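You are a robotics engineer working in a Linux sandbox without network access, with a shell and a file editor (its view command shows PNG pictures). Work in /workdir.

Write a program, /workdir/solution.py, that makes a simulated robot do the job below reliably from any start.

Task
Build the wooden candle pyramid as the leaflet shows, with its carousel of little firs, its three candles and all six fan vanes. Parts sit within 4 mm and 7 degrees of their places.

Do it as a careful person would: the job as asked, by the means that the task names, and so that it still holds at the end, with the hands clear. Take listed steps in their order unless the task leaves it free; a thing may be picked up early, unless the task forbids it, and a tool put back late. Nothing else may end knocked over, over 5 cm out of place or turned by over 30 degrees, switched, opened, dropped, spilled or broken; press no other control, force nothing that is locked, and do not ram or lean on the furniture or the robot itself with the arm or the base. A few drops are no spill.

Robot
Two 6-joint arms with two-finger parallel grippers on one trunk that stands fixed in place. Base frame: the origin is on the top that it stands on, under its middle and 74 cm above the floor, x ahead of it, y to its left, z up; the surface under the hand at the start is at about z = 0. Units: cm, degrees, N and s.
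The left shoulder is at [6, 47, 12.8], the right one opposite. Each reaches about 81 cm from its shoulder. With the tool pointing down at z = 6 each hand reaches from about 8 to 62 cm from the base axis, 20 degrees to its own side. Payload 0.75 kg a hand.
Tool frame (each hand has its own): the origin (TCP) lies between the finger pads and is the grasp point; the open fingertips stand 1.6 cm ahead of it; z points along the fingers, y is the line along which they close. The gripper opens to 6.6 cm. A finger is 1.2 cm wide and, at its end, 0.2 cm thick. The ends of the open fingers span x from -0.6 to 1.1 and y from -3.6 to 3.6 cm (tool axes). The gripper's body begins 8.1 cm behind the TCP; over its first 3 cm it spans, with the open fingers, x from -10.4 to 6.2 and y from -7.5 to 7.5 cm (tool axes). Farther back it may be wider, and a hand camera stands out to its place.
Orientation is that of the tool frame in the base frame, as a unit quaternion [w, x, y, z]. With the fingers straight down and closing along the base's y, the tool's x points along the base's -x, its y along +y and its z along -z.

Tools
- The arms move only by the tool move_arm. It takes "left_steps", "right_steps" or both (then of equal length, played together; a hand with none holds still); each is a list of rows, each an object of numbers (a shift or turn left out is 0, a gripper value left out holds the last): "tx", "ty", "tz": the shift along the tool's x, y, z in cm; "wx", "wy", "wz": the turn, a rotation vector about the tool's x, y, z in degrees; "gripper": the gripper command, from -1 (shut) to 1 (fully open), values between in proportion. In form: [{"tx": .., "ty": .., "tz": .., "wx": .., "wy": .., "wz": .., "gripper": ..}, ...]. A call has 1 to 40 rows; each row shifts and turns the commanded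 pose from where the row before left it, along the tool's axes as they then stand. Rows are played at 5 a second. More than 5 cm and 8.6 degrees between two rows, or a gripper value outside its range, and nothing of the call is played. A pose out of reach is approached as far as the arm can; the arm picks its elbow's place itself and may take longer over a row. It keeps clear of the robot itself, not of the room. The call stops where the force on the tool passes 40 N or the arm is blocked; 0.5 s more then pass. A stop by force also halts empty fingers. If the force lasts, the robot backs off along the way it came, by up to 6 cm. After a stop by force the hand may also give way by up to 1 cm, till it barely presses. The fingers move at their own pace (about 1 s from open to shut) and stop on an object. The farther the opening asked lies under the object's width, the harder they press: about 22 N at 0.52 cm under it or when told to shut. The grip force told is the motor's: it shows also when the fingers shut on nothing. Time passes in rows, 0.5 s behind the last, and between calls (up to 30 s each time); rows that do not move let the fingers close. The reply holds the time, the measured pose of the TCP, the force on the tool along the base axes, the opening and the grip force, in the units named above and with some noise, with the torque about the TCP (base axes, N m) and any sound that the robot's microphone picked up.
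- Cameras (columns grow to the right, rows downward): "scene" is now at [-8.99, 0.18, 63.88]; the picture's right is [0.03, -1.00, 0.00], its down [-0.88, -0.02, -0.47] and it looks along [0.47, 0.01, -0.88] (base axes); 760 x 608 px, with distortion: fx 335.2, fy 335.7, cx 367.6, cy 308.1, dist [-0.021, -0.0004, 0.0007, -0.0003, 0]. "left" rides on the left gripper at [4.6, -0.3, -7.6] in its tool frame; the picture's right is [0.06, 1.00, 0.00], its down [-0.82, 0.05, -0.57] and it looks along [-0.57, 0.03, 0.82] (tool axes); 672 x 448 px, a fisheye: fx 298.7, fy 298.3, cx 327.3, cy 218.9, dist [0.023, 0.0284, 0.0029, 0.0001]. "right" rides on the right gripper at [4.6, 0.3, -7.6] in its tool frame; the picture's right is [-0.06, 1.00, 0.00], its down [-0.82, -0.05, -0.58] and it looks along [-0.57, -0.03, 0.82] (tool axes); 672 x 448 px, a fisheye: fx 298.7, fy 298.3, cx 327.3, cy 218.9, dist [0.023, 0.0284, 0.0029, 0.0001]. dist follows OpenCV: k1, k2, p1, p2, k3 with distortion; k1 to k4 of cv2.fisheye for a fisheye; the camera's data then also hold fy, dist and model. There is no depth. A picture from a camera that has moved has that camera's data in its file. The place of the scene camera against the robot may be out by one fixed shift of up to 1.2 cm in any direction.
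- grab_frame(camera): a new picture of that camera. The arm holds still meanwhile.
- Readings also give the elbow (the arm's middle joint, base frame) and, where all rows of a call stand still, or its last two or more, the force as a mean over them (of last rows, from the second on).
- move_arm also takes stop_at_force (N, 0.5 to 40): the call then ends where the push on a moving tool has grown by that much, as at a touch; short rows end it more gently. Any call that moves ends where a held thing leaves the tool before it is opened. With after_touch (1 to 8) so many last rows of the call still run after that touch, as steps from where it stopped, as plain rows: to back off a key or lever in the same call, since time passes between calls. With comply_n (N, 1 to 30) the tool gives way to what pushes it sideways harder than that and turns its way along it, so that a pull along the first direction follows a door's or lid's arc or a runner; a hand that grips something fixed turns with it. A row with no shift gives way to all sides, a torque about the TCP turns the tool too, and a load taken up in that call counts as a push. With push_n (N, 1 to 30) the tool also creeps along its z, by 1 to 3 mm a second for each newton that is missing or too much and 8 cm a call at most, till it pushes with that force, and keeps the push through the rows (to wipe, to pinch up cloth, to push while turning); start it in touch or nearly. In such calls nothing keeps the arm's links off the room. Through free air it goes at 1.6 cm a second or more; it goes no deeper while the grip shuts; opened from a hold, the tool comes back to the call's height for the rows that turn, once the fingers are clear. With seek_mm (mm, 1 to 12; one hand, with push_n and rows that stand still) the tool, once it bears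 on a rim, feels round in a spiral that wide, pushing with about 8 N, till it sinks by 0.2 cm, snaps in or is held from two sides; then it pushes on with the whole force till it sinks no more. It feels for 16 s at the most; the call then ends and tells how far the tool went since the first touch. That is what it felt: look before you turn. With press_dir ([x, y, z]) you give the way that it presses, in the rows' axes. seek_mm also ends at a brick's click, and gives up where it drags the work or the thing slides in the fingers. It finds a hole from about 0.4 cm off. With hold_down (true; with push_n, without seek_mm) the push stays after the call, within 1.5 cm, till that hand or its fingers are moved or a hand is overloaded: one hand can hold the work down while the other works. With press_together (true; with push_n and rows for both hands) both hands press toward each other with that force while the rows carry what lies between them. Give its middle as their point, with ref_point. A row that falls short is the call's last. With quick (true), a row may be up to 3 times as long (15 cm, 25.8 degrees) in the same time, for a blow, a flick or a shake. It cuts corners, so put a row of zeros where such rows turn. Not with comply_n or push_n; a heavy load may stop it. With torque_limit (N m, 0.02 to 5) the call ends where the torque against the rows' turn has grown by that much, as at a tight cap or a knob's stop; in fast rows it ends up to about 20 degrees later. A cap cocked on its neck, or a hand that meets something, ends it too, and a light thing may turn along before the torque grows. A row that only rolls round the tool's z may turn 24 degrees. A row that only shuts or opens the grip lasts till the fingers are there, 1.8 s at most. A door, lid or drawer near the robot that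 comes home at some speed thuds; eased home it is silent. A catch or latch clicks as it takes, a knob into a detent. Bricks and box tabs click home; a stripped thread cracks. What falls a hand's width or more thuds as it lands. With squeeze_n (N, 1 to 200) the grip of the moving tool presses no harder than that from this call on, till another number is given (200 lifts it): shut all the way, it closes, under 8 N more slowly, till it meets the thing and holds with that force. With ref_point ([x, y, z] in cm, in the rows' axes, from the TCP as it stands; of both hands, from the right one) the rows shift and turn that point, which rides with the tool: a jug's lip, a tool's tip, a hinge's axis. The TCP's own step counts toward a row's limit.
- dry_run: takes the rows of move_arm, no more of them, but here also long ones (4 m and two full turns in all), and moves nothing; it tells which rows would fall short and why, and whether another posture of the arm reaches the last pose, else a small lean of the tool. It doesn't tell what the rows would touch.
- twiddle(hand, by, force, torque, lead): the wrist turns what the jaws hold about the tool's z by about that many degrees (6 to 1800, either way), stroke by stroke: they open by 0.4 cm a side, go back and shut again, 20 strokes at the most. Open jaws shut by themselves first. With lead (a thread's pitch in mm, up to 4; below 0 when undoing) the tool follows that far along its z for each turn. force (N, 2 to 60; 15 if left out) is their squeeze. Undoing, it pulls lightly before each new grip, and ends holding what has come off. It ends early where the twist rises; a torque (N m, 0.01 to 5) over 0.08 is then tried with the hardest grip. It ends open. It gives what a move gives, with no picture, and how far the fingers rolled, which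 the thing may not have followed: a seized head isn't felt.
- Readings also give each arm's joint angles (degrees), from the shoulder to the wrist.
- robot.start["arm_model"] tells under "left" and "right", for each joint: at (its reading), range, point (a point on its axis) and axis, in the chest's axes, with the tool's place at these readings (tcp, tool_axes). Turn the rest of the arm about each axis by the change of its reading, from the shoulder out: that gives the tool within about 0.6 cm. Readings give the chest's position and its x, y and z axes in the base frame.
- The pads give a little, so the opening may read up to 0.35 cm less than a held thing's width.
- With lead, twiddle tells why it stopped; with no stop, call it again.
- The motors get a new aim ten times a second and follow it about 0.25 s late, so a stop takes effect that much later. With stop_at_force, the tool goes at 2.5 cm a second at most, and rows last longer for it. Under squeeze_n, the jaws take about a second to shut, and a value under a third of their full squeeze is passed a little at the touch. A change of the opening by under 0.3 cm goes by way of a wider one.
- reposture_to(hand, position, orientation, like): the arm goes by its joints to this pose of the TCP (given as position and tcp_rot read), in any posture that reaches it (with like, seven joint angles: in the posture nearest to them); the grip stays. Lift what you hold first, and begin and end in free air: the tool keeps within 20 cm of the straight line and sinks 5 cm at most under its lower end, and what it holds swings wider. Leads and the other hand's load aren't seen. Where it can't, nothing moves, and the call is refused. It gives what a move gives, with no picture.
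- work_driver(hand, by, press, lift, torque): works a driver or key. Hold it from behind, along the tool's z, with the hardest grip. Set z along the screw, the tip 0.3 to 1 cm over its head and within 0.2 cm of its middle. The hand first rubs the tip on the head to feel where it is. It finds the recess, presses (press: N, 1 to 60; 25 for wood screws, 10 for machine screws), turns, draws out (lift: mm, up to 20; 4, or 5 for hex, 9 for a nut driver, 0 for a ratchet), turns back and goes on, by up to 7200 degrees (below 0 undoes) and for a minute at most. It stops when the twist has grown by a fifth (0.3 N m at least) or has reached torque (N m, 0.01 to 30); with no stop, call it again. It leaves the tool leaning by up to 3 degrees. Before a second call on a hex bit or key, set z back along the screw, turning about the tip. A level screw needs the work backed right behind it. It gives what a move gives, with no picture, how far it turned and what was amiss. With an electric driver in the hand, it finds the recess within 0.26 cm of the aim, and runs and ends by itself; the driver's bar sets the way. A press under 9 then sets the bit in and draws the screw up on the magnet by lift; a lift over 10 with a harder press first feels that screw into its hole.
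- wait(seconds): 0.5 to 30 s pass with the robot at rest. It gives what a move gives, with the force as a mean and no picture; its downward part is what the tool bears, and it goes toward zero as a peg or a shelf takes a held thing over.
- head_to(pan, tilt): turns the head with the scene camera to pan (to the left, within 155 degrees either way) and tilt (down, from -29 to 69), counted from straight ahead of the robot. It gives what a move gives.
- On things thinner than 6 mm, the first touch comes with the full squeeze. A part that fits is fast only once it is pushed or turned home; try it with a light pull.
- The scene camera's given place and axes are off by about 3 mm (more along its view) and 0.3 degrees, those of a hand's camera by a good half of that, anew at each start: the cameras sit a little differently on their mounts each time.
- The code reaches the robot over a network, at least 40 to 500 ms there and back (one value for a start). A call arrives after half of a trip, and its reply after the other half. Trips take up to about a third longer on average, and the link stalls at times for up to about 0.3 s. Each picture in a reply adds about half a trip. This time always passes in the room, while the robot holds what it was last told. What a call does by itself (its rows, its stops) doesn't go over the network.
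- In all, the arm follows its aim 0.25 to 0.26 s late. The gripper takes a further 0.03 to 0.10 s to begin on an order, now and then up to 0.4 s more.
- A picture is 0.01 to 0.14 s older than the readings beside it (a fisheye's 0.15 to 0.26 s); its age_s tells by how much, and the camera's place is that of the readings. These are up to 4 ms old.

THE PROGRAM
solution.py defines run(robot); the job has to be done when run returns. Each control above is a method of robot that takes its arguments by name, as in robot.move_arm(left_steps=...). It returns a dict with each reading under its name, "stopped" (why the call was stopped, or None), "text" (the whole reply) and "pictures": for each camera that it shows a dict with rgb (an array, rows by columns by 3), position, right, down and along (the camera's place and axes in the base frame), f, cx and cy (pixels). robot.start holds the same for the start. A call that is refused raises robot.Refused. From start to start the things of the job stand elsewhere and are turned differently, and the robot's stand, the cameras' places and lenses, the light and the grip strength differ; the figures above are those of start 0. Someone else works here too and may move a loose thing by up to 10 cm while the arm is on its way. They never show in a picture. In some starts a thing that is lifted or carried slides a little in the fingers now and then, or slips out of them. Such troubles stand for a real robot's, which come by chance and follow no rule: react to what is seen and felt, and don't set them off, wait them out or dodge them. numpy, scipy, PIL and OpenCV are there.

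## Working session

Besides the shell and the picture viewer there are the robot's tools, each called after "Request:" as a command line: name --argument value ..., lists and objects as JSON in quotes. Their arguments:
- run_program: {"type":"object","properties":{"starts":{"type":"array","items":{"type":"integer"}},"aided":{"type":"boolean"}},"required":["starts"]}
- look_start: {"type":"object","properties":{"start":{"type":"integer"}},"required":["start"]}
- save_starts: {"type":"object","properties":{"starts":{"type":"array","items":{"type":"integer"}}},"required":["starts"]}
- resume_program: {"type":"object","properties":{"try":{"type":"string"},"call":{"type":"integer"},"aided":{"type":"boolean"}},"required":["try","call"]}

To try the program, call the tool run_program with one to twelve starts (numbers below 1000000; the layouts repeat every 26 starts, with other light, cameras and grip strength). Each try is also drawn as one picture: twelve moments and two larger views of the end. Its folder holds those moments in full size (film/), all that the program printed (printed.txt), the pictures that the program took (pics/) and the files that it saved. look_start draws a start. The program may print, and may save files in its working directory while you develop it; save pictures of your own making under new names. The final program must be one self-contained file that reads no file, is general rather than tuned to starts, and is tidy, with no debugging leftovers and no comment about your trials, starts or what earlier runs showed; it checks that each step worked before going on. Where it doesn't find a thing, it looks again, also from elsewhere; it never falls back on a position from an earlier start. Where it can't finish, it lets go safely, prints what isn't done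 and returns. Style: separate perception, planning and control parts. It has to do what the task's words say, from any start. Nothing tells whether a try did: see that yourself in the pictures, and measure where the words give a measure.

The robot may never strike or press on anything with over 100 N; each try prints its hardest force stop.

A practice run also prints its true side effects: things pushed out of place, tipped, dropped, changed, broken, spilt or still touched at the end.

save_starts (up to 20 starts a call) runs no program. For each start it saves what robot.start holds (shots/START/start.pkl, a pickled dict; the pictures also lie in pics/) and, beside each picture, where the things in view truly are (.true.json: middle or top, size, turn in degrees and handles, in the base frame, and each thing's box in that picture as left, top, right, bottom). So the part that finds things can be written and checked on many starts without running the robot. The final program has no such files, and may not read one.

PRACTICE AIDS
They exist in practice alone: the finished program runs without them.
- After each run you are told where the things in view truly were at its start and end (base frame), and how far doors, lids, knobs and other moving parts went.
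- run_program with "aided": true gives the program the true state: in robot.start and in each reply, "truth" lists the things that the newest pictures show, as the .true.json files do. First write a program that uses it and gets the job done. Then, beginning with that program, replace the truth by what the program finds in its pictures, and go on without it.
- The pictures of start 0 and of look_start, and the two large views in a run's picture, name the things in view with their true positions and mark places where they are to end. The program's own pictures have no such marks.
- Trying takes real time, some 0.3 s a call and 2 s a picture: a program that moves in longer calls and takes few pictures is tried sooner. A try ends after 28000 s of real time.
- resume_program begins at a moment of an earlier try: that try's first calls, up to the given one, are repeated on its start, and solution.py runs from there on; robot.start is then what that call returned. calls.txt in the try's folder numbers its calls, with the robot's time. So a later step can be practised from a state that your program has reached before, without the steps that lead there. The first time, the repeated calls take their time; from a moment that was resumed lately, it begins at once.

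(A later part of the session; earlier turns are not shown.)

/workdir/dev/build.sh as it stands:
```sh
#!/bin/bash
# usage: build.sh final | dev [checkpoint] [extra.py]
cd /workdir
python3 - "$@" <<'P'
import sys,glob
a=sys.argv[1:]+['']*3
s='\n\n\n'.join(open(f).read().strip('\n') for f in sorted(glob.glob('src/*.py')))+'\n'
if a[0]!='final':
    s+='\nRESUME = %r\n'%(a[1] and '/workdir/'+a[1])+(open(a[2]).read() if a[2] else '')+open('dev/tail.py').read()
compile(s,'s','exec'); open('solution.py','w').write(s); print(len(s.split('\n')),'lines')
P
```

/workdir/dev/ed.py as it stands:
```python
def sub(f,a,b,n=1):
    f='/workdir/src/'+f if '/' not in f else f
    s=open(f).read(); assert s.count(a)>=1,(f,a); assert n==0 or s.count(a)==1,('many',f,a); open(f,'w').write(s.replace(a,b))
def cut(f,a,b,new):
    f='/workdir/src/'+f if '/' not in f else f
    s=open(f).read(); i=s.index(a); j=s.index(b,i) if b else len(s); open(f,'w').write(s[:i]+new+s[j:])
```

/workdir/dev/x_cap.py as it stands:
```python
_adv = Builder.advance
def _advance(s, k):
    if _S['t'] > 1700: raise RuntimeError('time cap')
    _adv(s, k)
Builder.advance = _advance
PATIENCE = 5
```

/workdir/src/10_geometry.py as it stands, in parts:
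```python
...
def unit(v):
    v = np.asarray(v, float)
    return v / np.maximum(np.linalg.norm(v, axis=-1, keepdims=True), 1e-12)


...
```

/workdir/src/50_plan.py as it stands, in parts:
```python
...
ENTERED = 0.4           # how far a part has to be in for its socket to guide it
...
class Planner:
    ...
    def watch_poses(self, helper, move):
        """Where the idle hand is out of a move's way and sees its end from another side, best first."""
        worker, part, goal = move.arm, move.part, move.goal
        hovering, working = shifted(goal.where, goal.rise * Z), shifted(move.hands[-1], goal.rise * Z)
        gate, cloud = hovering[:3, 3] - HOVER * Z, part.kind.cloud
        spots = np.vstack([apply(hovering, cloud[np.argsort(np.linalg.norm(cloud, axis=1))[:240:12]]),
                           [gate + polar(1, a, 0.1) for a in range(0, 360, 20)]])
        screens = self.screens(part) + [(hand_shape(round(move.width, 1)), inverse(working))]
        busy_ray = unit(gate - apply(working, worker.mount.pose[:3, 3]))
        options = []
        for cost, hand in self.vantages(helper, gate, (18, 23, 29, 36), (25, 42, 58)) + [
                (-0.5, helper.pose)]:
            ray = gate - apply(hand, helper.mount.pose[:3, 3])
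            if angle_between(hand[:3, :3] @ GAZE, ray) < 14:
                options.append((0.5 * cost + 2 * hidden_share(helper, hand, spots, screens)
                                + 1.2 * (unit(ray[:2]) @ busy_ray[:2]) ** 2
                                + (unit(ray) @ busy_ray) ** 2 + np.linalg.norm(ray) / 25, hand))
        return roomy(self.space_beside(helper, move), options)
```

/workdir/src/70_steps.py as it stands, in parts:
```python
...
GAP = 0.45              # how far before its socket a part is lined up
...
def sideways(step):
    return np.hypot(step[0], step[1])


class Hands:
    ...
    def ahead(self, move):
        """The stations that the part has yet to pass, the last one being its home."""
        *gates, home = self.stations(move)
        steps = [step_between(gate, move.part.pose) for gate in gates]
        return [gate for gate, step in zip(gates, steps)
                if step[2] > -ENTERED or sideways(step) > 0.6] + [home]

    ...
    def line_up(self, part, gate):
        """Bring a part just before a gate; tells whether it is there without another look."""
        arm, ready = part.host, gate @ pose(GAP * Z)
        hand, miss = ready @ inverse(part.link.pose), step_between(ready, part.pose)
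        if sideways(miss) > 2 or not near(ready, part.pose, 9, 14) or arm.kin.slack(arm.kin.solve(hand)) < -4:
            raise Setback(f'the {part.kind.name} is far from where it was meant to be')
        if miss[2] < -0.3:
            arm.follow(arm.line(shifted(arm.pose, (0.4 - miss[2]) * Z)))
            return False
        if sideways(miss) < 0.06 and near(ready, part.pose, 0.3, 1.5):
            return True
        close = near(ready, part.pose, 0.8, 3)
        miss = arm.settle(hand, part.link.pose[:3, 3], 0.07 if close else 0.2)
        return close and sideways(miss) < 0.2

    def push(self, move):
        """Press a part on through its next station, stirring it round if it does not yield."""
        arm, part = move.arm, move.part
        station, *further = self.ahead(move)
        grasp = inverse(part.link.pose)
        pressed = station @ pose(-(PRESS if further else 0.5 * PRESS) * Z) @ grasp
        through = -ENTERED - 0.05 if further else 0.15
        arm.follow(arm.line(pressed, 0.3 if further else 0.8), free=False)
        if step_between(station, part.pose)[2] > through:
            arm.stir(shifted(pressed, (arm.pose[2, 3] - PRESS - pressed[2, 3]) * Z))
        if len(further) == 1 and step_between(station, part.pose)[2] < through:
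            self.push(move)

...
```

```bash
cd /workdir/dev; cat > e2.py <<'E'
from ed import *
sub('50_plan.py','''                                + 1.2 * (unit(ray[:2]) @ busy_ray[:2]) ** 2
''','''                                - 1.2 * (unit(ray[:2]) @ working[:2, 1]) ** 2
''')
sub('70_steps.py','sideways(step) > 0.6]','sideways(step) > 1]')
sub('70_steps.py','if miss[2] < -0.3:','if miss[2] < 0.1 - GAP:')
sub('70_steps.py','through = -ENTERED - 0.05 if further else 0.15','through = -ENTERED - 0.05 if further else 1')
E
python3 e2.py; cat tail.py | head -120; cat stats.py
```

```text
# ---------------------------------------------------------------- development wrapper
import pickle as _pk, time as _tm, os as _os, traceback as _tb, io as _io
np.set_printoptions(precision=2, suppress=True, linewidth=200)
_LOG = open('log.txt', 'w'); _S = dict(n=0, t=0, k=0, truth=None, B=None, moves=[])
def note(*a): print('[%d %.0fs]' % (_S['n'], _S['t']), *a, file=_LOG, flush=True)
class Proxy:
    def __init__(s, r): s._r = r; s.start = r.start; s.Refused = r.Refused
    def __getattr__(s, name):
        f = getattr(s._r, name)
        def g(**kw):
            _S['n'] += 1
            o = f(**kw); _S['t'] = o.get('t', _S['t'])
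            if o.get('truth'): _S['truth'] = o['truth']
            if name == 'move_arm':
                side = 'left' if 'left_steps' in kw else 'right'; rows = kw[side + '_steps']
                opt = {k: v for k, v in kw.items() if 'steps' not in k and k != 'press_dir'}
                _S['last'] = '%s n%d %s g%s F%s w%.2f gf%s %s' % (side[0], len(rows), opt or '', [round(r['gripper'], 2) for r in rows if 'gripper' in r], o[side + '_wrist_force'], o[side + '_gripper_width'], o[side + '_grasp_force'], o['stopped'] or '')
                extra = [l for l in o['text'].split('\n') if not l.startswith(('left_', 'right_', 'chest', 'head', 't:'))]
                if extra: _S['last'] += ' | ' + ' '.join(extra)[:400]
            return o
        return g
def _wrap(cls, name, after=None, before=None):
    f = getattr(cls, name, None)
    if f is None: return
    def g(*a, **k):
        b = before(*a, **k) if before else None
        t0 = _tm.process_time(); r = f(*a, **k); _S['cpu'] = _tm.process_time() - t0
        if after: after(r, b, *a, **k)
        return r
    setattr(cls, name, g)
def _nm(t): return t.kind.name if isinstance(t, Thing) else t.side
def _desc(t): return '%s@%s tilt%.1f yaw%.0f' % (t.kind.name, t.pose[:3, 3], angle_between(t.pose[:3, 2], Z), heading(t.pose[:3, 0]))
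_KINDS = {k.name: k for k in (*LEAFLET, *RACKS, BASE, MAT, SURROUNDINGS, TRUNK)}
class _P(_pk.Pickler):
    def persistent_id(s, o):
        if isinstance(o, Kind): return ('k', o.name)
        if isinstance(o, Socket): return [('s', k.name, k.sockets.index(o)) for k in _KINDS.values() if o in k.sockets][0]
        if isinstance(o, Proxy): return ('r',)
        if isinstance(o, type) and globals().get(o.__name__) is o and not o.__module__.startswith('scipy'): return ('c', o.__name__)
        if isinstance(o, Shape):
            for k in _KINDS.values():
                if k.shape is o: return ('h', k.name)
            return ('w', round(2 * abs(o.corners[0][0, 1]), 2))
        if isinstance(o, np.ndarray) and o.ndim == 3 and o.shape[0] > 400:
            return ('i', cv2.imencode('.png', o)[1].tobytes()) if o.dtype == np.uint8 else ('n',)
class _U(_pk.Unpickler):
    def persistent_load(s, p):
        return {'k': lambda: _KINDS[p[1]], 's': lambda: _KINDS[p[1]].sockets[p[2]], 'r': lambda: _S.get('robot'), 'c': lambda: globals()[p[1]], 'h': lambda: _KINDS[p[1]].shape,
                'w': lambda: hand_shape(p[1]), 'n': lambda: None, 'i': lambda: cv2.imdecode(np.frombuffer(p[1], np.uint8), 1)}[p[0]]()
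def _dump(name, o):
    _os.makedirs('dbg', exist_ok=True)
    with open('dbg/' + name + '.pkl', 'wb') as f: _P(f).dump(o)
def _truth(t):
    T = _S['truth']; T = (T['things'] if isinstance(T, dict) else T) or []
    c = [x for x in T if x['name'].split()[-1] == t.kind.name]
    if not c: return ''
    x = min(c, key=lambda x: np.linalg.norm(x['centre'] - t.middle))
    return 'TRUE %s tilt%s yaw%s z%s est%s' % (x['centre'], x['tilt'], x['yaw'], x['foot_top_z'], t.middle)
def _send(r, b, s, aims, width=None, **k):
    _S['moves'].append(dict(n=_S['n'], side=s.side, aim=s.kin.solve(aims[-1]), read=s.kin.solve(s.read), aims=np.array([s.kin.solve(a) for a in aims])))
    note('   mv', _S['last'], 'at', s.pose[:3, 3])
def _mv(m): return m and '%s %s w%.2f cost %.2f %s q %s' % (_desc(m.part), m.arm.side, m.width, m.cost, 'to %s' % m.goal.where[:3, 3] + ('' if m.goal.socket else ' RELAY'), [m.arm.kin.solve(h).round() for h in m.hands])
def _hooks():
    _wrap(Arm, 'send', _send)
    _wrap(Setback, '__init__', lambda r, b, s, *a: note('SETBACK', *a, '|', _S.get('last')))
    _wrap(Arm, 'follow', lambda r, b, s, path, *a, **k: note('      miss', s.kin.forward(path[-1])[:3, 3] - s.pose[:3, 3], 'dq', path[-1] - s.joints))
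    _wrap(Arm, 'settle', lambda r, b, s, *a, **k: note('  settled', r))
    _wrap(Arm, 'stir', lambda r, b, s, *a, **k: note('  stirred', s.pose[:3, 3] - b), lambda s, *a: s.pose[:3, 3])
    _wrap(Eyes, 'discover', lambda r, b, s, v: len(b) < len(s.world.things) and note('discover', [_desc(t) for t in s.world.things if t not in b], 'cpu%.1f' % _S['cpu']), lambda s, v: list(s.world.things))
    _wrap(Eyes, 'review', lambda r, b, *a: note(' review', r and 'GONE', [_desc(t) for t in r], 'cpu%.1f' % _S['cpu']), lambda s, v, *a: _dump('%04d_review' % _S['n'], (s, v)))
    _wrap(World, 'forget', lambda r, b, s, t: note('FORGET', _desc(t)))
    _wrap(Eyes, 'register', lambda r, b, s, a, v, f: note('register', a.side, r, 'support %.2f' % support([(v, t) for t in s.landmarks()]), 'cpu%.1f' % _S['cpu']))
    _wrap(Eyes, 'calibrate', lambda r, b, s, vs: (note('calibrate', [a.kin.bias for a in s.arms], 'trim', step_between(np.eye(4), vs[-1].trim.pose), _truth(s.world.of(BASE)[0]), 'cpu%.1f' % _S['cpu']), _dump('calib', (s, vs))))
    _wrap(Eyes, 'measure', lambda r, b, s, vs, ts, *a: note('  measure', ['%s %.2f' % (_desc(t), x) for t, x in zip(ts, r)], 'trims', [step_between(np.eye(4), v.trim.pose) for v in vs], _truth(ts[0]), 'cpu%.1f' % _S['cpu']), lambda s, vs, ts, *a: a or _dump('%04d_measure' % _S['n'], (s, vs, ts, a)))
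    _wrap(Eyes, 'confirm', lambda r, b, s, v, t: note('  confirm', r, _desc(t), 'moved %.2f' % np.linalg.norm(t.middle - b), 'cpu%.1f' % _S['cpu']), lambda s, v, t: (_dump('%04d_confirm' % _S['n'], (s, v, t)), t.middle)[1])
    _wrap(Planner, 'next_move', lambda r, b, s, *a: note(' plan', _mv(r), 'cpu%.1f' % _S['cpu']))
    _wrap(Planner, 'delivery', lambda r, b, s, *a: note(' delivery', _mv(r), 'cpu%.1f' % _S['cpu']))
    _wrap(Space, 'route', lambda r, b, s, *a: (r is None or _S['cpu'] > 2) and note('  ROUTE', s.arm.side, r and len(r), 'cpu%.1f' % _S['cpu']))
    _wrap(Space, 'route', lambda r, b, s, *a: r is None and _dump('%04d_route' % _S['n'], (s, a)))
    _wrap(Hands, 'watch', lambda r, b, s, m: note(' watch', len(r), s.other(m.arm).pose[:3, 3]))
    _wrap(Hands, 'check_hold', lambda r, b, s, p, *a: note('  hold w%.2f' % p.host.width, 'moved in hand', step_between(nearest_twin(b, p.link.pose, p.kind.symmetry), p.link.pose)), lambda s, p, *a: p.link.pose)
    _wrap(Hands, 'ahead', lambda r, b, s, m: note('  rel', len(r), step_between(r[0], m.part.pose)))
    _wrap(Hands, 'push', lambda r, b, s, m: note('  pushed', step_between(s.stations(m)[-1], m.part.pose), _S['last'][:40]))
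    _wrap(Hands, 'fit_in', lambda r, b, s, m, w: note(' FITTED', m.part.kind.name, step_between(s.stations(m)[-1], m.part.pose), _truth(m.part)))
    _wrap(Builder, 'advance', None, lambda s, k: (note('=====', s.world.to_do()[0].name, len(s.world.built(s.world.to_do()[0])) + 1, k), _dump('ck%04d' % _S['n'], s)))
_run = run
def run(robot):
    _S['n'] = 0; _S.get('hooked') or _hooks(); _S['hooked'] = 1; robot = _S['robot'] = Proxy(robot)
    try:
        if RESUME:
            _S['n'] = int(RESUME[-8:-4]); B = _U(open(RESUME, 'rb')).load(); B.build()
        else: _run(robot)
    except Exception:
        note(_tb.format_exc()); print(_tb.format_exc()[-600:])
    _pk.dump(_S['moves'], open('moves.pkl', 'wb')); print('calls', _S['n'], 't', _S['t'])
import sys,re,glob
for f in sorted(glob.glob('/workdir/runs/%s*/log.txt'%sys.argv[1])):
    o=[]
    for l in open(f):
        if '=====' in l: w=l.split(); o.append(' '+w[3][:2]+(w[4] if w[3] in('vane',) else '')+':')
        elif not o: continue
        elif ' hold w' in l: o[-1]+='.'
        elif 'stirred' in l: o[-1]+='s'
        elif 'pushed' in l: o[-1]+='p'
        elif 'SETBACK' in l: o[-1]+='!'
        elif 'RELAY' in l and 'delivery' in l: o[-1]+='R'
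    print(f.split('/')[3][4:],''.join(o).replace('...pp.','+'))
```

```bash
cd /workdir/dev; (OMP_NUM_THREADS=1 python3 mock.py 3 | tail -3) & (OMP_NUM_THREADS=1 python3 mock.py 18 | tail -3); wait; cd ..; dev/build.sh dev "" dev/x_cap.py
```

```text
18 true todo [] pics 211 cpu 75 The pyramid is built.; calls 485 t 691.9000000000015; 
3 true todo [] pics 207 cpu 87 The pyramid is built.; calls 469 t 662.7000000000007; 
2644 lines
```

Request:
run_program --starts '[260,262,263,267,268,269,271,272,274,278]' --aided true

```text
start 260: the program ran to its end; ended at 295 s after 147 calls; force stops 0; side effects: none; picture: runs/014_start260/film.png
truly, at the start (base frame, cm): pyramid base middle [33.8, 5.5, 1.8], turned -90.0 degrees; spindle middle [40.2, -8.5, 9.4], turned -92.0 degrees; carousel disc middle [21.5, -26.5, 1.4], turned 58.0 degrees; three-armed yoke middle [54.8, -25.0, 1.4], turned 1.0 degrees; fan hub middle [35.4, -16.6, 2.4], turned -5.0 degrees; little fir middle [18.6, 20.8, 2.7], turned -80.0 degrees; pillar middle [24.1, -7.9, 7.4], turned -92.0 degrees; pyramid candle middle [40.5, 21.5, 3.9], turned -90.0 degrees; little fir middle [47.9, 17.3, 2.7], turned 69.0 degrees; pillar middle [29.4, -8.1, 7.4], turned -92.0 degrees; pyramid candle middle [45.8, 21.5, 3.9], turned -90.0 degrees; little fir middle [47.6, 0.9, 2.7], turned -24.0 degrees; pillar middle [34.7, -8.2, 7.4], turned -92.0 degrees; pyramid candle middle [51.1, 21.5, 3.9], turned -90.0 degrees; fan vane middle [22.5, 41.3, 0.7], turned -32.0 degrees; fan vane middle [13.6, -8.6, 0.7], turned -103.0 degrees
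truly, at the end (base frame, cm): pyramid base middle [33.0, 4.0, 1.8], turned -92.0 degrees; spindle middle [48.9, 0.7, 0.4], turned -144.0 degrees; carousel disc middle [21.5, -18.5, 1.4], turned 23.0 degrees; three-armed yoke middle [54.8, -25.0, 1.4], turned 1.0 degrees; fan hub middle [35.4, -16.6, 2.4], turned -5.0 degrees; little fir middle [18.6, 20.8, 2.7], turned -80.0 degrees; pillar middle [24.1, -7.9, 7.4], turned -92.0 degrees; pyramid candle middle [40.5, 21.5, 3.9], turned -90.0 degrees; little fir middle [47.9, 17.3, 2.7], turned 69.0 degrees; pillar middle [29.4, -8.1, 7.4], turned -92.0 degrees; pyramid candle middle [45.8, 21.5, 3.9], turned -90.0 degrees; little fir middle [51.6, 5.3, 1.0], turned -43.0 degrees; pillar middle [34.7, -8.3, 7.4], turned -92.0 degrees; pyramid candle middle [51.1, 21.5, 3.9], turned -90.0 degrees; fan vane middle [22.5, 41.3, 0.7], turned -32.0 degrees; fan vane middle [13.6, -8.6, 0.7], turned -103.0 degrees
Setback: the disc does not go in
Setback: a spindle is not in its place
); r = f(*a, **k); _S['cpu'] = _tm.process_time() - t0
                                 ~^^^^^^^^^
  File "solution.py", line 2544, in _advance
    _adv(s, k)
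    ~~~~^^^^^^
  File "solution.py", line 2490, in advance
    move = self.choose(kind)
  File "solution.py", line 2482, in choose
    self.eyes.review(view, doubtful=self.world.spare(kind))
    ~~~~~~~~~~~~~~~~^^^^^^^^^^^^^^^^^^^^^^^^^^^^^^^^^^^^^^^
  File "solution.py", line 2574, in g
    b = before(*a, **k) if before else None
        ~~~~~~^^^^^^^^^
TypeError: _hooks.<locals>.<lambda>() got an unexpected keyword argument 'doubtful'

calls 147 t 294.7

start 262: the program ran to its end; ended at 914 s after 506 calls; force stops 0; side effects: none; picture: runs/014_start262/film.png
truly, at the start (base frame, cm): pyramid base middle [36.7, 6.2, 1.8], turned -90.0 degrees; spindle middle [34.3, -13.2, 9.4], turned -95.0 degrees; carousel disc middle [22.4, -22.1, 1.4], turned -177.0 degrees; three-armed yoke middle [48.3, -25.8, 1.4], turned -86.0 degrees; fan hub middle [42.9, -11.7, 2.4], turned -68.0 degrees; little fir middle [19.0, 42.9, 2.7], turned -9.0 degrees; pillar middle [18.3, -11.6, 7.4], turned -95.0 degrees; pyramid candle middle [39.1, 21.6, 3.9], turned -90.0 degrees; little fir middle [18.4, 34.4, 2.7], turned 166.0 degrees; pillar middle [23.5, -12.0, 7.4], turned -95.0 degrees; pyramid candle middle [44.4, 21.7, 3.9], turned -90.0 degrees; little fir middle [16.7, 17.6, 2.7], turned -55.0 degrees; pillar middle [28.8, -12.5, 7.4], turned -95.0 degrees; pyramid candle middle [49.7, 21.7, 3.9], turned -90.0 degrees; fan vane middle [15.5, 5.9, 0.7], turned -141.0 degrees; fan vane middle [29.8, 35.4, 2.6], turned 90.0 degrees
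truly, at the end (base frame, cm): pyramid base middle [36.7, 6.2, 1.8], turned -90.0 degrees; spindle middle [36.7, 6.2, 9.2], turned -167.0 degrees; carousel disc middle [36.8, 6.2, 4.8], turned 145.0 degrees; three-armed yoke middle [38.5, 6.2, 12.9], turned -91.0 degrees; fan hub middle [36.7, 6.3, 18.4], turned -150.0 degrees; little fir middle [38.6, 8.8, 6.6], turned 45.0 degrees; pillar middle [33.5, 12.0, 6.8], turned -122.0 degrees; pyramid candle middle [28.5, 6.3, 5.3], turned -82.0 degrees; little fir middle [33.6, 6.5, 6.6], turned 81.0 degrees; pillar middle [33.4, 0.5, 6.8], turned -122.0 degrees; pyramid candle middle [41.0, 13.3, 5.3], turned 169.0 degrees; little fir middle [38.1, 3.4, 6.6], turned -77.0 degrees; pillar middle [43.4, 6.1, 6.8], turned -161.0 degrees; pyramid candle middle [40.9, -1.0, 5.3], turned -20.0 degrees; fan vane middle [36.7, -0.4, 18.6], turned -90.0 degrees; fan vane middle [30.9, 3.0, 18.4], turned -151.0 degrees
The pyramid is built.
calls 506 t 914.0

start 263: the program ran to its end; ended at 840 s after 502 calls; force stops 0; side effects: none; picture: runs/014_start263/film.png
truly, at the start (base frame, cm): pyramid base middle [36.1, 5.6, 1.8], turned -95.0 degrees; spindle middle [37.2, -12.4, 9.4], turned -91.0 degrees; carousel disc middle [32.2, -23.4, 1.4], turned -151.0 degrees; three-armed yoke middle [49.1, -26.4, 1.4], turned 180.0 degrees; fan hub middle [44.3, -10.8, 2.4], turned -77.0 degrees; little fir middle [15.2, 1.8, 2.7], turned 118.0 degrees; pillar middle [21.2, -12.1, 7.4], turned -91.0 degrees; pyramid candle middle [34.6, 22.4, 3.9], turned -86.0 degrees; little fir middle [37.4, 44.6, 2.7], turned 150.0 degrees; pillar middle [26.5, -12.1, 7.4], turned -91.0 degrees; pyramid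 candle middle [39.8, 22.8, 3.9], turned -86.0 degrees; little fir middle [17.3, 10.1, 2.7], turned -5.0 degrees; pillar middle [31.8, -12.2, 7.4], turned -91.0 degrees; pyramid candle middle [45.1, 23.2, 3.9], turned -86.0 degrees; fan vane middle [3.9, 22.9, 0.7], turned 92.0 degrees; fan vane middle [22.5, 47.2, 0.7], turned -165.0 degrees
truly, at the end (base frame, cm): pyramid base middle [36.1, 5.6, 1.8], turned -95.0 degrees; spindle middle [36.1, 5.6, 9.2], turned -160.0 degrees; carousel disc middle [36.2, 5.6, 4.8], turned 153.0 degrees; three-armed yoke middle [35.3, 4.3, 12.9], turned 144.0 degrees; fan hub middle [36.1, 5.7, 18.4], turned -91.0 degrees; little fir middle [37.9, 3.0, 6.6], turned 34.0 degrees; pillar middle [33.4, 11.6, 6.8], turned -127.0 degrees; pyramid candle middle [39.7, -1.9, 5.3], turned -104.0 degrees; little fir middle [37.7, 8.5, 6.6], turned -176.0 degrees; pillar middle [32.3, 0.2, 6.8], turned -15.0 degrees; pyramid candle middle [27.9, 6.4, 5.3], turned 25.0 degrees; little fir middle [33.0, 5.5, 6.6], turned -77.0 degrees; pyramid candle middle [41.0, 12.4, 5.3], turned 144.0 degrees; fan vane middle [36.2, 12.3, 18.4], turned 88.0 degrees; fan vane middle [41.8, 2.2, 18.4], turned -31.0 degrees; fan vane middle [30.3, 2.5, 18.4], turned -151.0 degrees
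The pyramid is built.
calls 502 t 839.6

start 267: the program ran to its end; ended at 315 s after 141 calls; force stops 0; side effects: none; picture: runs/014_start267/film.png
truly, at the start (base frame, cm): pyramid base middle [28.8, 10.5, 1.8], turned -90.0 degrees; spindle middle [28.9, -5.0, 9.4], turned -94.0 degrees; carousel disc middle [17.3, -15.5, 1.4], turned -84.0 degrees; three-armed yoke middle [34.4, -19.5, 1.4], turned -95.0 degrees; fan hub middle [44.4, 0.7, 2.4], turned -179.0 degrees; little fir middle [13.5, 21.4, 2.7], turned -54.0 degrees; pillar middle [12.9, -3.8, 7.4], turned -94.0 degrees; pyramid candle middle [35.5, 26.5, 3.9], turned -90.0 degrees; little fir middle [30.6, 30.6, 2.3], turned 122.0 degrees; pillar middle [18.2, -4.2, 7.4], turned -94.0 degrees; pyramid candle middle [40.8, 26.5, 3.9], turned -90.0 degrees; little fir middle [10.8, 28.8, 2.7], turned -72.0 degrees; pillar middle [23.5, -4.5, 7.4], turned -94.0 degrees; pyramid candle middle [46.1, 26.5, 3.9], turned -90.0 degrees; fan vane middle [19.8, 40.7, 2.6], turned 94.0 degrees; fan vane middle [2.0, 29.8, 0.7], turned 132.0 degrees
truly, at the end (base frame, cm): pyramid base middle [28.8, 10.5, 1.8], turned -90.0 degrees; spindle middle [28.8, 10.5, 9.2], turned -165.0 degrees; carousel disc middle [28.8, 10.5, 4.8], turned 144.0 degrees; three-armed yoke middle [34.4, -19.5, 1.4], turned -95.0 degrees; fan hub middle [44.4, 0.7, 2.4], turned -179.0 degrees; little fir middle [30.2, 7.6, 6.6], turned -53.0 degrees; pillar middle [12.8, -3.8, 7.4], turned -94.0 degrees; pyramid candle middle [35.5, 26.5, 3.9], turned -90.0 degrees; little fir middle [34.4, 30.1, 1.0], turned 76.0 degrees; pillar middle [18.1, -4.2, 7.4], turned -94.0 degrees; pyramid candle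 middle [40.8, 26.5, 3.9], turned -90.0 degrees; little fir middle [30.7, 13.1, 6.6], turned 100.0 degrees; pillar middle [23.4, -4.7, 7.4], turned -94.0 degrees; pyramid candle middle [46.1, 26.5, 3.9], turned -90.0 degrees; fan vane middle [19.8, 40.7, 2.6], turned 94.0 degrees; fan vane middle [2.0, 29.8, 0.7], turned 132.0 degrees
Setback: stopped in row 3 (left hand): the held thing left the tool; the commanded pose is now the measured one
); r = f(*a, **k); _S['cpu'] = _tm.process_time() - t0
                                 ~^^^^^^^^^
  File "solution.py", line 2544, in _advance
    _adv(s, k)
    ~~~~^^^^^^
  File "solution.py", line 2490, in advance
    move = self.choose(kind)
  File "solution.py", line 2482, in choose
    self.eyes.review(view, doubtful=self.world.spare(kind))
    ~~~~~~~~~~~~~~~~^^^^^^^^^^^^^^^^^^^^^^^^^^^^^^^^^^^^^^^
  File "solution.py", line 2574, in g
    b = before(*a, **k) if before else None
        ~~~~~~^^^^^^^^^
TypeError: _hooks.<locals>.<lambda>() got an unexpected keyword argument 'doubtful'

calls 141 t 313.9

start 268: the program ran to its end; ended at 1013 s after 520 calls; force stops 0; side effects: none; picture: runs/014_start268/film.png
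truly, at the start (base frame, cm): pyramid base middle [36.1, 3.9, 1.8], turned -86.0 degrees; spindle middle [42.2, -10.9, 9.4], turned -88.0 degrees; carousel disc middle [13.3, -22.2, 1.4], turned -91.0 degrees; three-armed yoke middle [38.0, -24.8, 1.4], turned -78.0 degrees; fan hub middle [49.1, -11.1, 2.4], turned -99.0 degrees; little fir middle [16.2, -8.8, 2.7], turned 132.0 degrees; pillar middle [26.2, -11.3, 7.4], turned -88.0 degrees; pyramid candle middle [41.2, 19.7, 3.9], turned -98.0 degrees; little fir middle [27.8, 14.9, 0.9], turned 157.0 degrees; pillar middle [31.5, -11.2, 7.4], turned -88.0 degrees; pyramid candle middle [46.4, 19.0, 3.9], turned -98.0 degrees; little fir middle [14.8, 18.4, 2.7], turned 148.0 degrees; pillar middle [36.8, -11.0, 7.4], turned -88.0 degrees; pyramid candle middle [51.7, 18.3, 3.9], turned -98.0 degrees; fan vane middle [12.3, 0.2, 0.7], turned 175.0 degrees; fan vane middle [29.3, 34.3, 0.7], turned 172.0 degrees
truly, at the end (base frame, cm): pyramid base middle [36.2, 4.1, 1.8], turned -86.0 degrees; spindle middle [36.2, 4.1, 9.2], turned -143.0 degrees; carousel disc middle [36.3, 4.2, 4.8], turned 148.0 degrees; three-armed yoke middle [35.4, 5.6, 12.9], turned 33.0 degrees; fan hub middle [36.3, 4.2, 18.4], turned -30.0 degrees; little fir middle [37.9, 6.8, 6.6], turned 151.0 degrees; pillar middle [42.9, 4.5, 6.8], turned 174.0 degrees; pyramid candle middle [40.0, 11.5, 5.3], turned 164.0 degrees; little fir middle [33.1, 4.2, 6.6], turned -46.0 degrees; pillar middle [32.6, 9.6, 6.8], turned -135.0 degrees; pyramid candle middle [40.9, -2.8, 5.3], turned 135.0 degrees; little fir middle [37.8, 1.4, 6.6], turned -169.0 degrees; pillar middle [33.3, -1.8, 6.8], turned 124.0 degrees; pyramid candle middle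 [28.0, 3.6, 5.3], turned -96.0 degrees; fan vane middle [42.0, 7.5, 18.4], turned 30.0 degrees; fan vane middle [30.5, 0.9, 18.4], turned -150.0 degrees
The pyramid is built.
calls 520 t 1013.3

start 269: the program ran to its end; ended at 913 s after 507 calls; force stops 0; side effects: none; picture: runs/014_start269/film.png
truly, at the start (base frame, cm): pyramid base middle [32.3, 4.1, 1.8], turned -92.0 degrees; spindle middle [49.0, -10.2, 9.4], turned -86.0 degrees; carousel disc middle [26.7, -23.6, 1.4], turned 152.0 degrees; three-armed yoke middle [41.7, -26.3, 1.4], turned 91.0 degrees; fan hub middle [48.6, 3.7, 2.4], turned 82.0 degrees; little fir middle [15.4, 22.3, 0.9], turned -131.0 degrees; pillar middle [33.0, -11.3, 7.4], turned -86.0 degrees; pyramid candle middle [38.5, 21.2, 3.9], turned -90.0 degrees; little fir middle [15.3, 24.5, 2.7], turned -10.0 degrees; pillar middle [38.3, -10.9, 7.4], turned -86.0 degrees; pyramid candle middle [43.8, 21.2, 3.9], turned -90.0 degrees; little fir middle [15.3, 13.5, 2.7], turned 105.0 degrees; pillar middle [43.6, -10.5, 7.4], turned -86.0 degrees; pyramid candle middle [49.1, 21.2, 3.9], turned -90.0 degrees; fan vane middle [24.5, 35.4, 2.6], turned 90.0 degrees; fan vane middle [29.8, 35.4, 2.6], turned 90.0 degrees
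truly, at the end (base frame, cm): pyramid base middle [32.4, 4.2, 1.8], turned -92.0 degrees; spindle middle [32.4, 4.2, 9.2], turned -137.0 degrees; carousel disc middle [32.4, 4.2, 4.8], turned 36.0 degrees; three-armed yoke middle [31.5, 2.8, 12.9], turned 148.0 degrees; fan hub middle [32.3, 4.3, 18.4], turned 91.0 degrees; little fir middle [34.3, 1.6, 6.6], turned 10.0 degrees; pillar middle [28.8, -1.4, 6.8], turned -60.0 degrees; pyramid candle middle [36.9, 11.2, 5.3], turned 169.0 degrees; little fir middle [33.7, 7.0, 6.6], turned -57.0 degrees; pyramid candle middle [36.2, -3.2, 5.3], turned -10.0 degrees; little fir middle [29.2, 3.8, 6.6], turned 63.0 degrees; pillar middle [29.3, 10.1, 6.8], turned 157.0 degrees; pyramid candle middle [24.1, 4.5, 5.3], turned -103.0 degrees; fan vane middle [38.0, 7.7, 18.4], turned 31.0 degrees; fan vane middle [38.1, 1.0, 18.4], turned -29.0 degrees; fan vane middle [26.6, 0.9, 18.4], turned -149.0 degrees
The pyramid is built.
calls 507 t 912.5

start 271: the program ran to its end; ended at 1056 s after 550 calls; force stops 0; side effects: none; picture: runs/014_start271/film.png
truly, at the start (base frame, cm): pyramid base middle [24.9, 5.9, 1.8], turned 5.0 degrees; spindle middle [29.7, -9.7, 9.4], turned -85.0 degrees; carousel disc middle [26.2, -23.0, 1.4], turned -34.0 degrees; three-armed yoke middle [41.9, -20.3, 1.4], turned -89.0 degrees; fan hub middle [45.6, -5.7, 2.4], turned -108.0 degrees; little fir middle [21.4, 21.2, 2.7], turned -42.0 degrees; pillar middle [13.7, -10.9, 7.4], turned -85.0 degrees; pyramid candle middle [40.4, 21.5, 3.9], turned -90.0 degrees; little fir middle [50.7, 6.1, 2.7], turned 47.0 degrees; pillar middle [18.9, -10.5, 7.4], turned -85.0 degrees; pyramid candle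 middle [45.7, 21.5, 3.9], turned -90.0 degrees; little fir middle [16.7, 24.6, 2.7], turned 157.0 degrees; pillar middle [24.2, -10.0, 7.4], turned -85.0 degrees; pyramid candle middle [51.0, 21.5, 3.9], turned -90.0 degrees; fan vane middle [24.5, 35.4, 2.6], turned 90.0 degrees; fan vane middle [29.8, 35.4, 2.6], turned 90.0 degrees
truly, at the end (base frame, cm): pyramid base middle [25.0, 5.9, 1.8], turned 5.0 degrees; spindle middle [24.9, 6.1, 9.2], turned -60.0 degrees; carousel disc middle [25.0, 6.0, 4.8], turned -98.0 degrees; three-armed yoke middle [26.4, 5.3, 12.9], turned -115.0 degrees; fan hub middle [24.8, 6.2, 18.4], turned -89.0 degrees; little fir middle [21.8, 6.4, 6.6], turned -22.0 degrees; pillar middle [19.5, 2.2, 6.8], turned -79.0 degrees; pyramid candle middle [31.8, 10.6, 5.3], turned -176.0 degrees; pillar middle [24.5, 12.6, 6.8], turned -46.0 degrees; pyramid candle middle [17.5, 9.4, 5.3], turned -76.0 degrees; little fir middle [26.9, 8.5, 6.6], turned -8.0 degrees; pillar middle [30.9, 3.1, 6.8], turned -96.0 degrees; pyramid candle middle [25.7, -2.4, 5.3], turned -25.0 degrees; fan vane middle [24.7, 12.9, 18.2], turned 91.0 degrees; fan vane middle [30.7, 3.1, 18.5], turned -29.0 degrees; fan vane middle [30.5, 9.7, 18.3], turned 31.0 degrees
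Setback: the pillar is not where it was
Setback: the pillar is not where it was
Setback: the pillar is not where it was
Setback: stopped in row 7 (right hand): the held thing left the tool; the commanded pose is now the measured one
The pyramid is built.
calls 550 t 1056.3

start 272: the program ran to its end; ended at 943 s after 545 calls; force stops 0; side effects: none; picture: runs/014_start272/film.png
truly, at the start (base frame, cm): pyramid base middle [37.6, 5.0, 1.8], turned -102.0 degrees; spindle middle [31.7, -10.6, 9.4], turned -88.0 degrees; carousel disc middle [26.1, -25.7, 1.4], turned 69.0 degrees; three-armed yoke middle [44.4, -24.5, 1.4], turned 7.0 degrees; fan hub middle [48.5, -11.5, 2.4], turned -77.0 degrees; little fir middle [16.5, 11.6, 2.7], turned 21.0 degrees; pillar middle [15.7, -11.0, 7.4], turned -88.0 degrees; pyramid candle middle [40.4, 21.5, 3.9], turned -90.0 degrees; little fir middle [45.7, 44.5, 2.7], turned 30.0 degrees; pillar middle [21.0, -10.8, 7.4], turned -88.0 degrees; pyramid candle middle [45.7, 21.5, 3.9], turned -90.0 degrees; little fir middle [18.2, 16.5, 2.7], turned -106.0 degrees; pillar middle [26.3, -10.7, 7.4], turned -88.0 degrees; pyramid candle middle [51.0, 21.5, 3.9], turned -90.0 degrees; fan vane middle [11.1, 33.5, 0.7], turned 65.0 degrees; fan vane middle [27.4, 33.4, 2.6], turned 92.0 degrees
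truly, at the end (base frame, cm): pyramid base middle [37.7, 5.0, 1.8], turned -102.0 degrees; spindle middle [37.7, 5.0, 9.2], turned -141.0 degrees; carousel disc middle [37.7, 5.0, 4.8], turned 33.0 degrees; three-armed yoke middle [37.2, 6.6, 12.9], turned 18.0 degrees; fan hub middle [37.7, 5.0, 18.4], turned -90.0 degrees; little fir middle [39.4, 2.4, 6.6], turned -15.0 degrees; pillar middle [33.2, 0.1, 6.8], turned -2.0 degrees; pyramid candle middle [29.6, 6.7, 5.3], turned -102.0 degrees; little fir middle [39.1, 7.9, 6.6], turned 62.0 degrees; pillar middle [35.7, 11.3, 6.8], turned -28.0 degrees; pyramid candle middle [43.3, 11.1, 5.3], turned 166.0 degrees; little fir middle [34.5, 4.9, 6.6], turned -172.0 degrees; pillar middle [44.2, 3.6, 6.8], turned -72.0 degrees; pyramid candle middle [40.2, -2.9, 5.3], turned -23.0 degrees; fan vane middle [43.5, 8.4, 18.4], turned 30.0 degrees; fan vane middle [37.7, 11.7, 18.4], turned 90.0 degrees
Setback: the fingers missed the vane
The pyramid is built.
calls 545 t 942.5

start 274: the program ran to its end; ended at 942 s after 526 calls; force stops 0; side effects: none; picture: runs/014_start274/film.png
truly, at the start (base frame, cm): pyramid base middle [34.8, 6.3, 1.8], turned -92.0 degrees; spindle middle [42.8, -12.7, 9.4], turned -100.0 degrees; carousel disc middle [10.2, -9.6, 1.4], turned 13.0 degrees; three-armed yoke middle [40.9, -24.9, 1.4], turned -93.0 degrees; fan hub middle [49.6, -12.9, 2.4], turned -92.0 degrees; little fir middle [18.1, 30.1, 2.7], turned 89.0 degrees; pillar middle [27.0, -9.9, 7.4], turned -100.0 degrees; pyramid candle middle [40.4, 21.5, 3.9], turned -90.0 degrees; little fir middle [27.0, 14.0, 1.0], turned -44.0 degrees; pillar middle [32.2, -10.8, 7.4], turned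 -100.0 degrees; pyramid candle middle [45.7, 21.5, 3.9], turned -90.0 degrees; little fir middle [43.2, 44.9, 2.7], turned -11.0 degrees; pillar middle [37.4, -11.6, 7.4], turned -100.0 degrees; pyramid candle middle [51.0, 21.5, 3.9], turned -90.0 degrees; fan vane middle [30.5, 42.0, 0.7], turned 48.0 degrees; fan vane middle [11.2, 19.7, 0.7], turned -97.0 degrees
truly, at the end (base frame, cm): pyramid base middle [34.9, 6.5, 1.8], turned -92.0 degrees; spindle middle [35.0, 6.5, 9.2], turned -164.0 degrees; carousel disc middle [35.0, 6.5, 4.8], turned -91.0 degrees; three-armed yoke middle [36.6, 6.5, 12.9], turned -92.0 degrees; fan hub middle [35.0, 6.5, 18.4], turned -29.0 degrees; little fir middle [31.8, 6.5, 6.6], turned 27.0 degrees; pillar middle [31.8, 12.4, 6.8], turned -99.0 degrees; pyramid candle middle [26.7, 6.8, 5.3], turned -53.0 degrees; little fir middle [36.5, 3.7, 6.6], turned -159.0 degrees; pillar middle [41.6, 6.3, 6.8], turned -170.0 degrees; pyramid candle middle [38.9, -0.8, 5.3], turned -111.0 degrees; little fir middle [36.6, 9.2, 6.6], turned 19.0 degrees; pillar middle [31.4, 0.9, 6.8], turned -99.0 degrees; pyramid candle middle [39.3, 13.6, 5.3], turned 158.0 degrees; fan vane middle [29.2, 9.7, 18.4], turned 151.0 degrees; fan vane middle [40.8, 3.4, 18.3], turned -29.0 degrees
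The pyramid is built.
calls 526 t 941.8

start 278: the program ran to its end; ended at 929 s after 522 calls; force stops 0; side effects: none; picture: runs/014_start278/film.png
truly, at the start (base frame, cm): pyramid base middle [31.0, 5.2, 1.8], turned 88.0 degrees; spindle middle [44.8, -13.1, 9.4], turned -93.0 degrees; carousel disc middle [19.8, -23.8, 1.4], turned 110.0 degrees; three-armed yoke middle [47.8, -24.8, 1.4], turned 87.0 degrees; fan hub middle [48.4, 0.3, 2.4], turned 161.0 degrees; little fir middle [19.6, 20.3, 2.7], turned -70.0 degrees; pillar middle [28.7, -12.1, 7.4], turned -93.0 degrees; pyramid candle middle [40.4, 21.5, 3.9], turned -90.0 degrees; little fir middle [19.8, 30.5, 2.7], turned 3.0 degrees; pillar middle [34.0, -12.4, 7.4], turned -93.0 degrees; pyramid candle middle [45.7, 21.5, 3.9], turned -90.0 degrees; little fir middle [26.1, 25.6, 2.3], turned 52.0 degrees; pillar middle [39.3, -12.7, 7.4], turned -93.0 degrees; pyramid candle middle [51.0, 21.5, 3.9], turned -90.0 degrees; fan vane middle [11.2, 29.4, 0.7], turned -134.0 degrees; fan vane middle [29.8, 35.4, 2.6], turned 90.0 degrees
truly, at the end (base frame, cm): pyramid base middle [31.0, 5.2, 1.8], turned 88.0 degrees; spindle middle [31.1, 5.2, 9.2], turned -139.0 degrees; carousel disc middle [31.1, 5.2, 4.8], turned 156.0 degrees; three-armed yoke middle [29.5, 5.3, 12.9], turned 88.0 degrees; fan hub middle [31.1, 5.2, 18.4], turned 133.0 degrees; little fir middle [27.9, 4.9, 6.6], turned -90.0 degrees; pillar middle [34.6, 10.9, 6.8], turned -139.0 degrees; pyramid candle middle [27.2, 12.5, 5.3], turned -142.0 degrees; little fir middle [32.4, 8.1, 6.6], turned -128.0 degrees; pillar middle [34.2, -0.6, 6.8], turned -52.0 degrees; pyramid candle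 middle [26.7, -1.8, 5.3], turned -42.0 degrees; little fir middle [33.0, 2.6, 6.6], turned -175.0 degrees; pillar middle [24.5, 5.5, 6.8], turned 176.0 degrees; pyramid candle middle [39.4, 4.9, 5.3], turned 115.0 degrees; fan vane middle [35.7, 0.4, 18.3], turned -47.0 degrees; fan vane middle [26.6, 10.1, 18.4], turned 133.0 degrees
Setback: the vane is far from where it was meant to be
The pyramid is built.
calls 522 t 928.5
```

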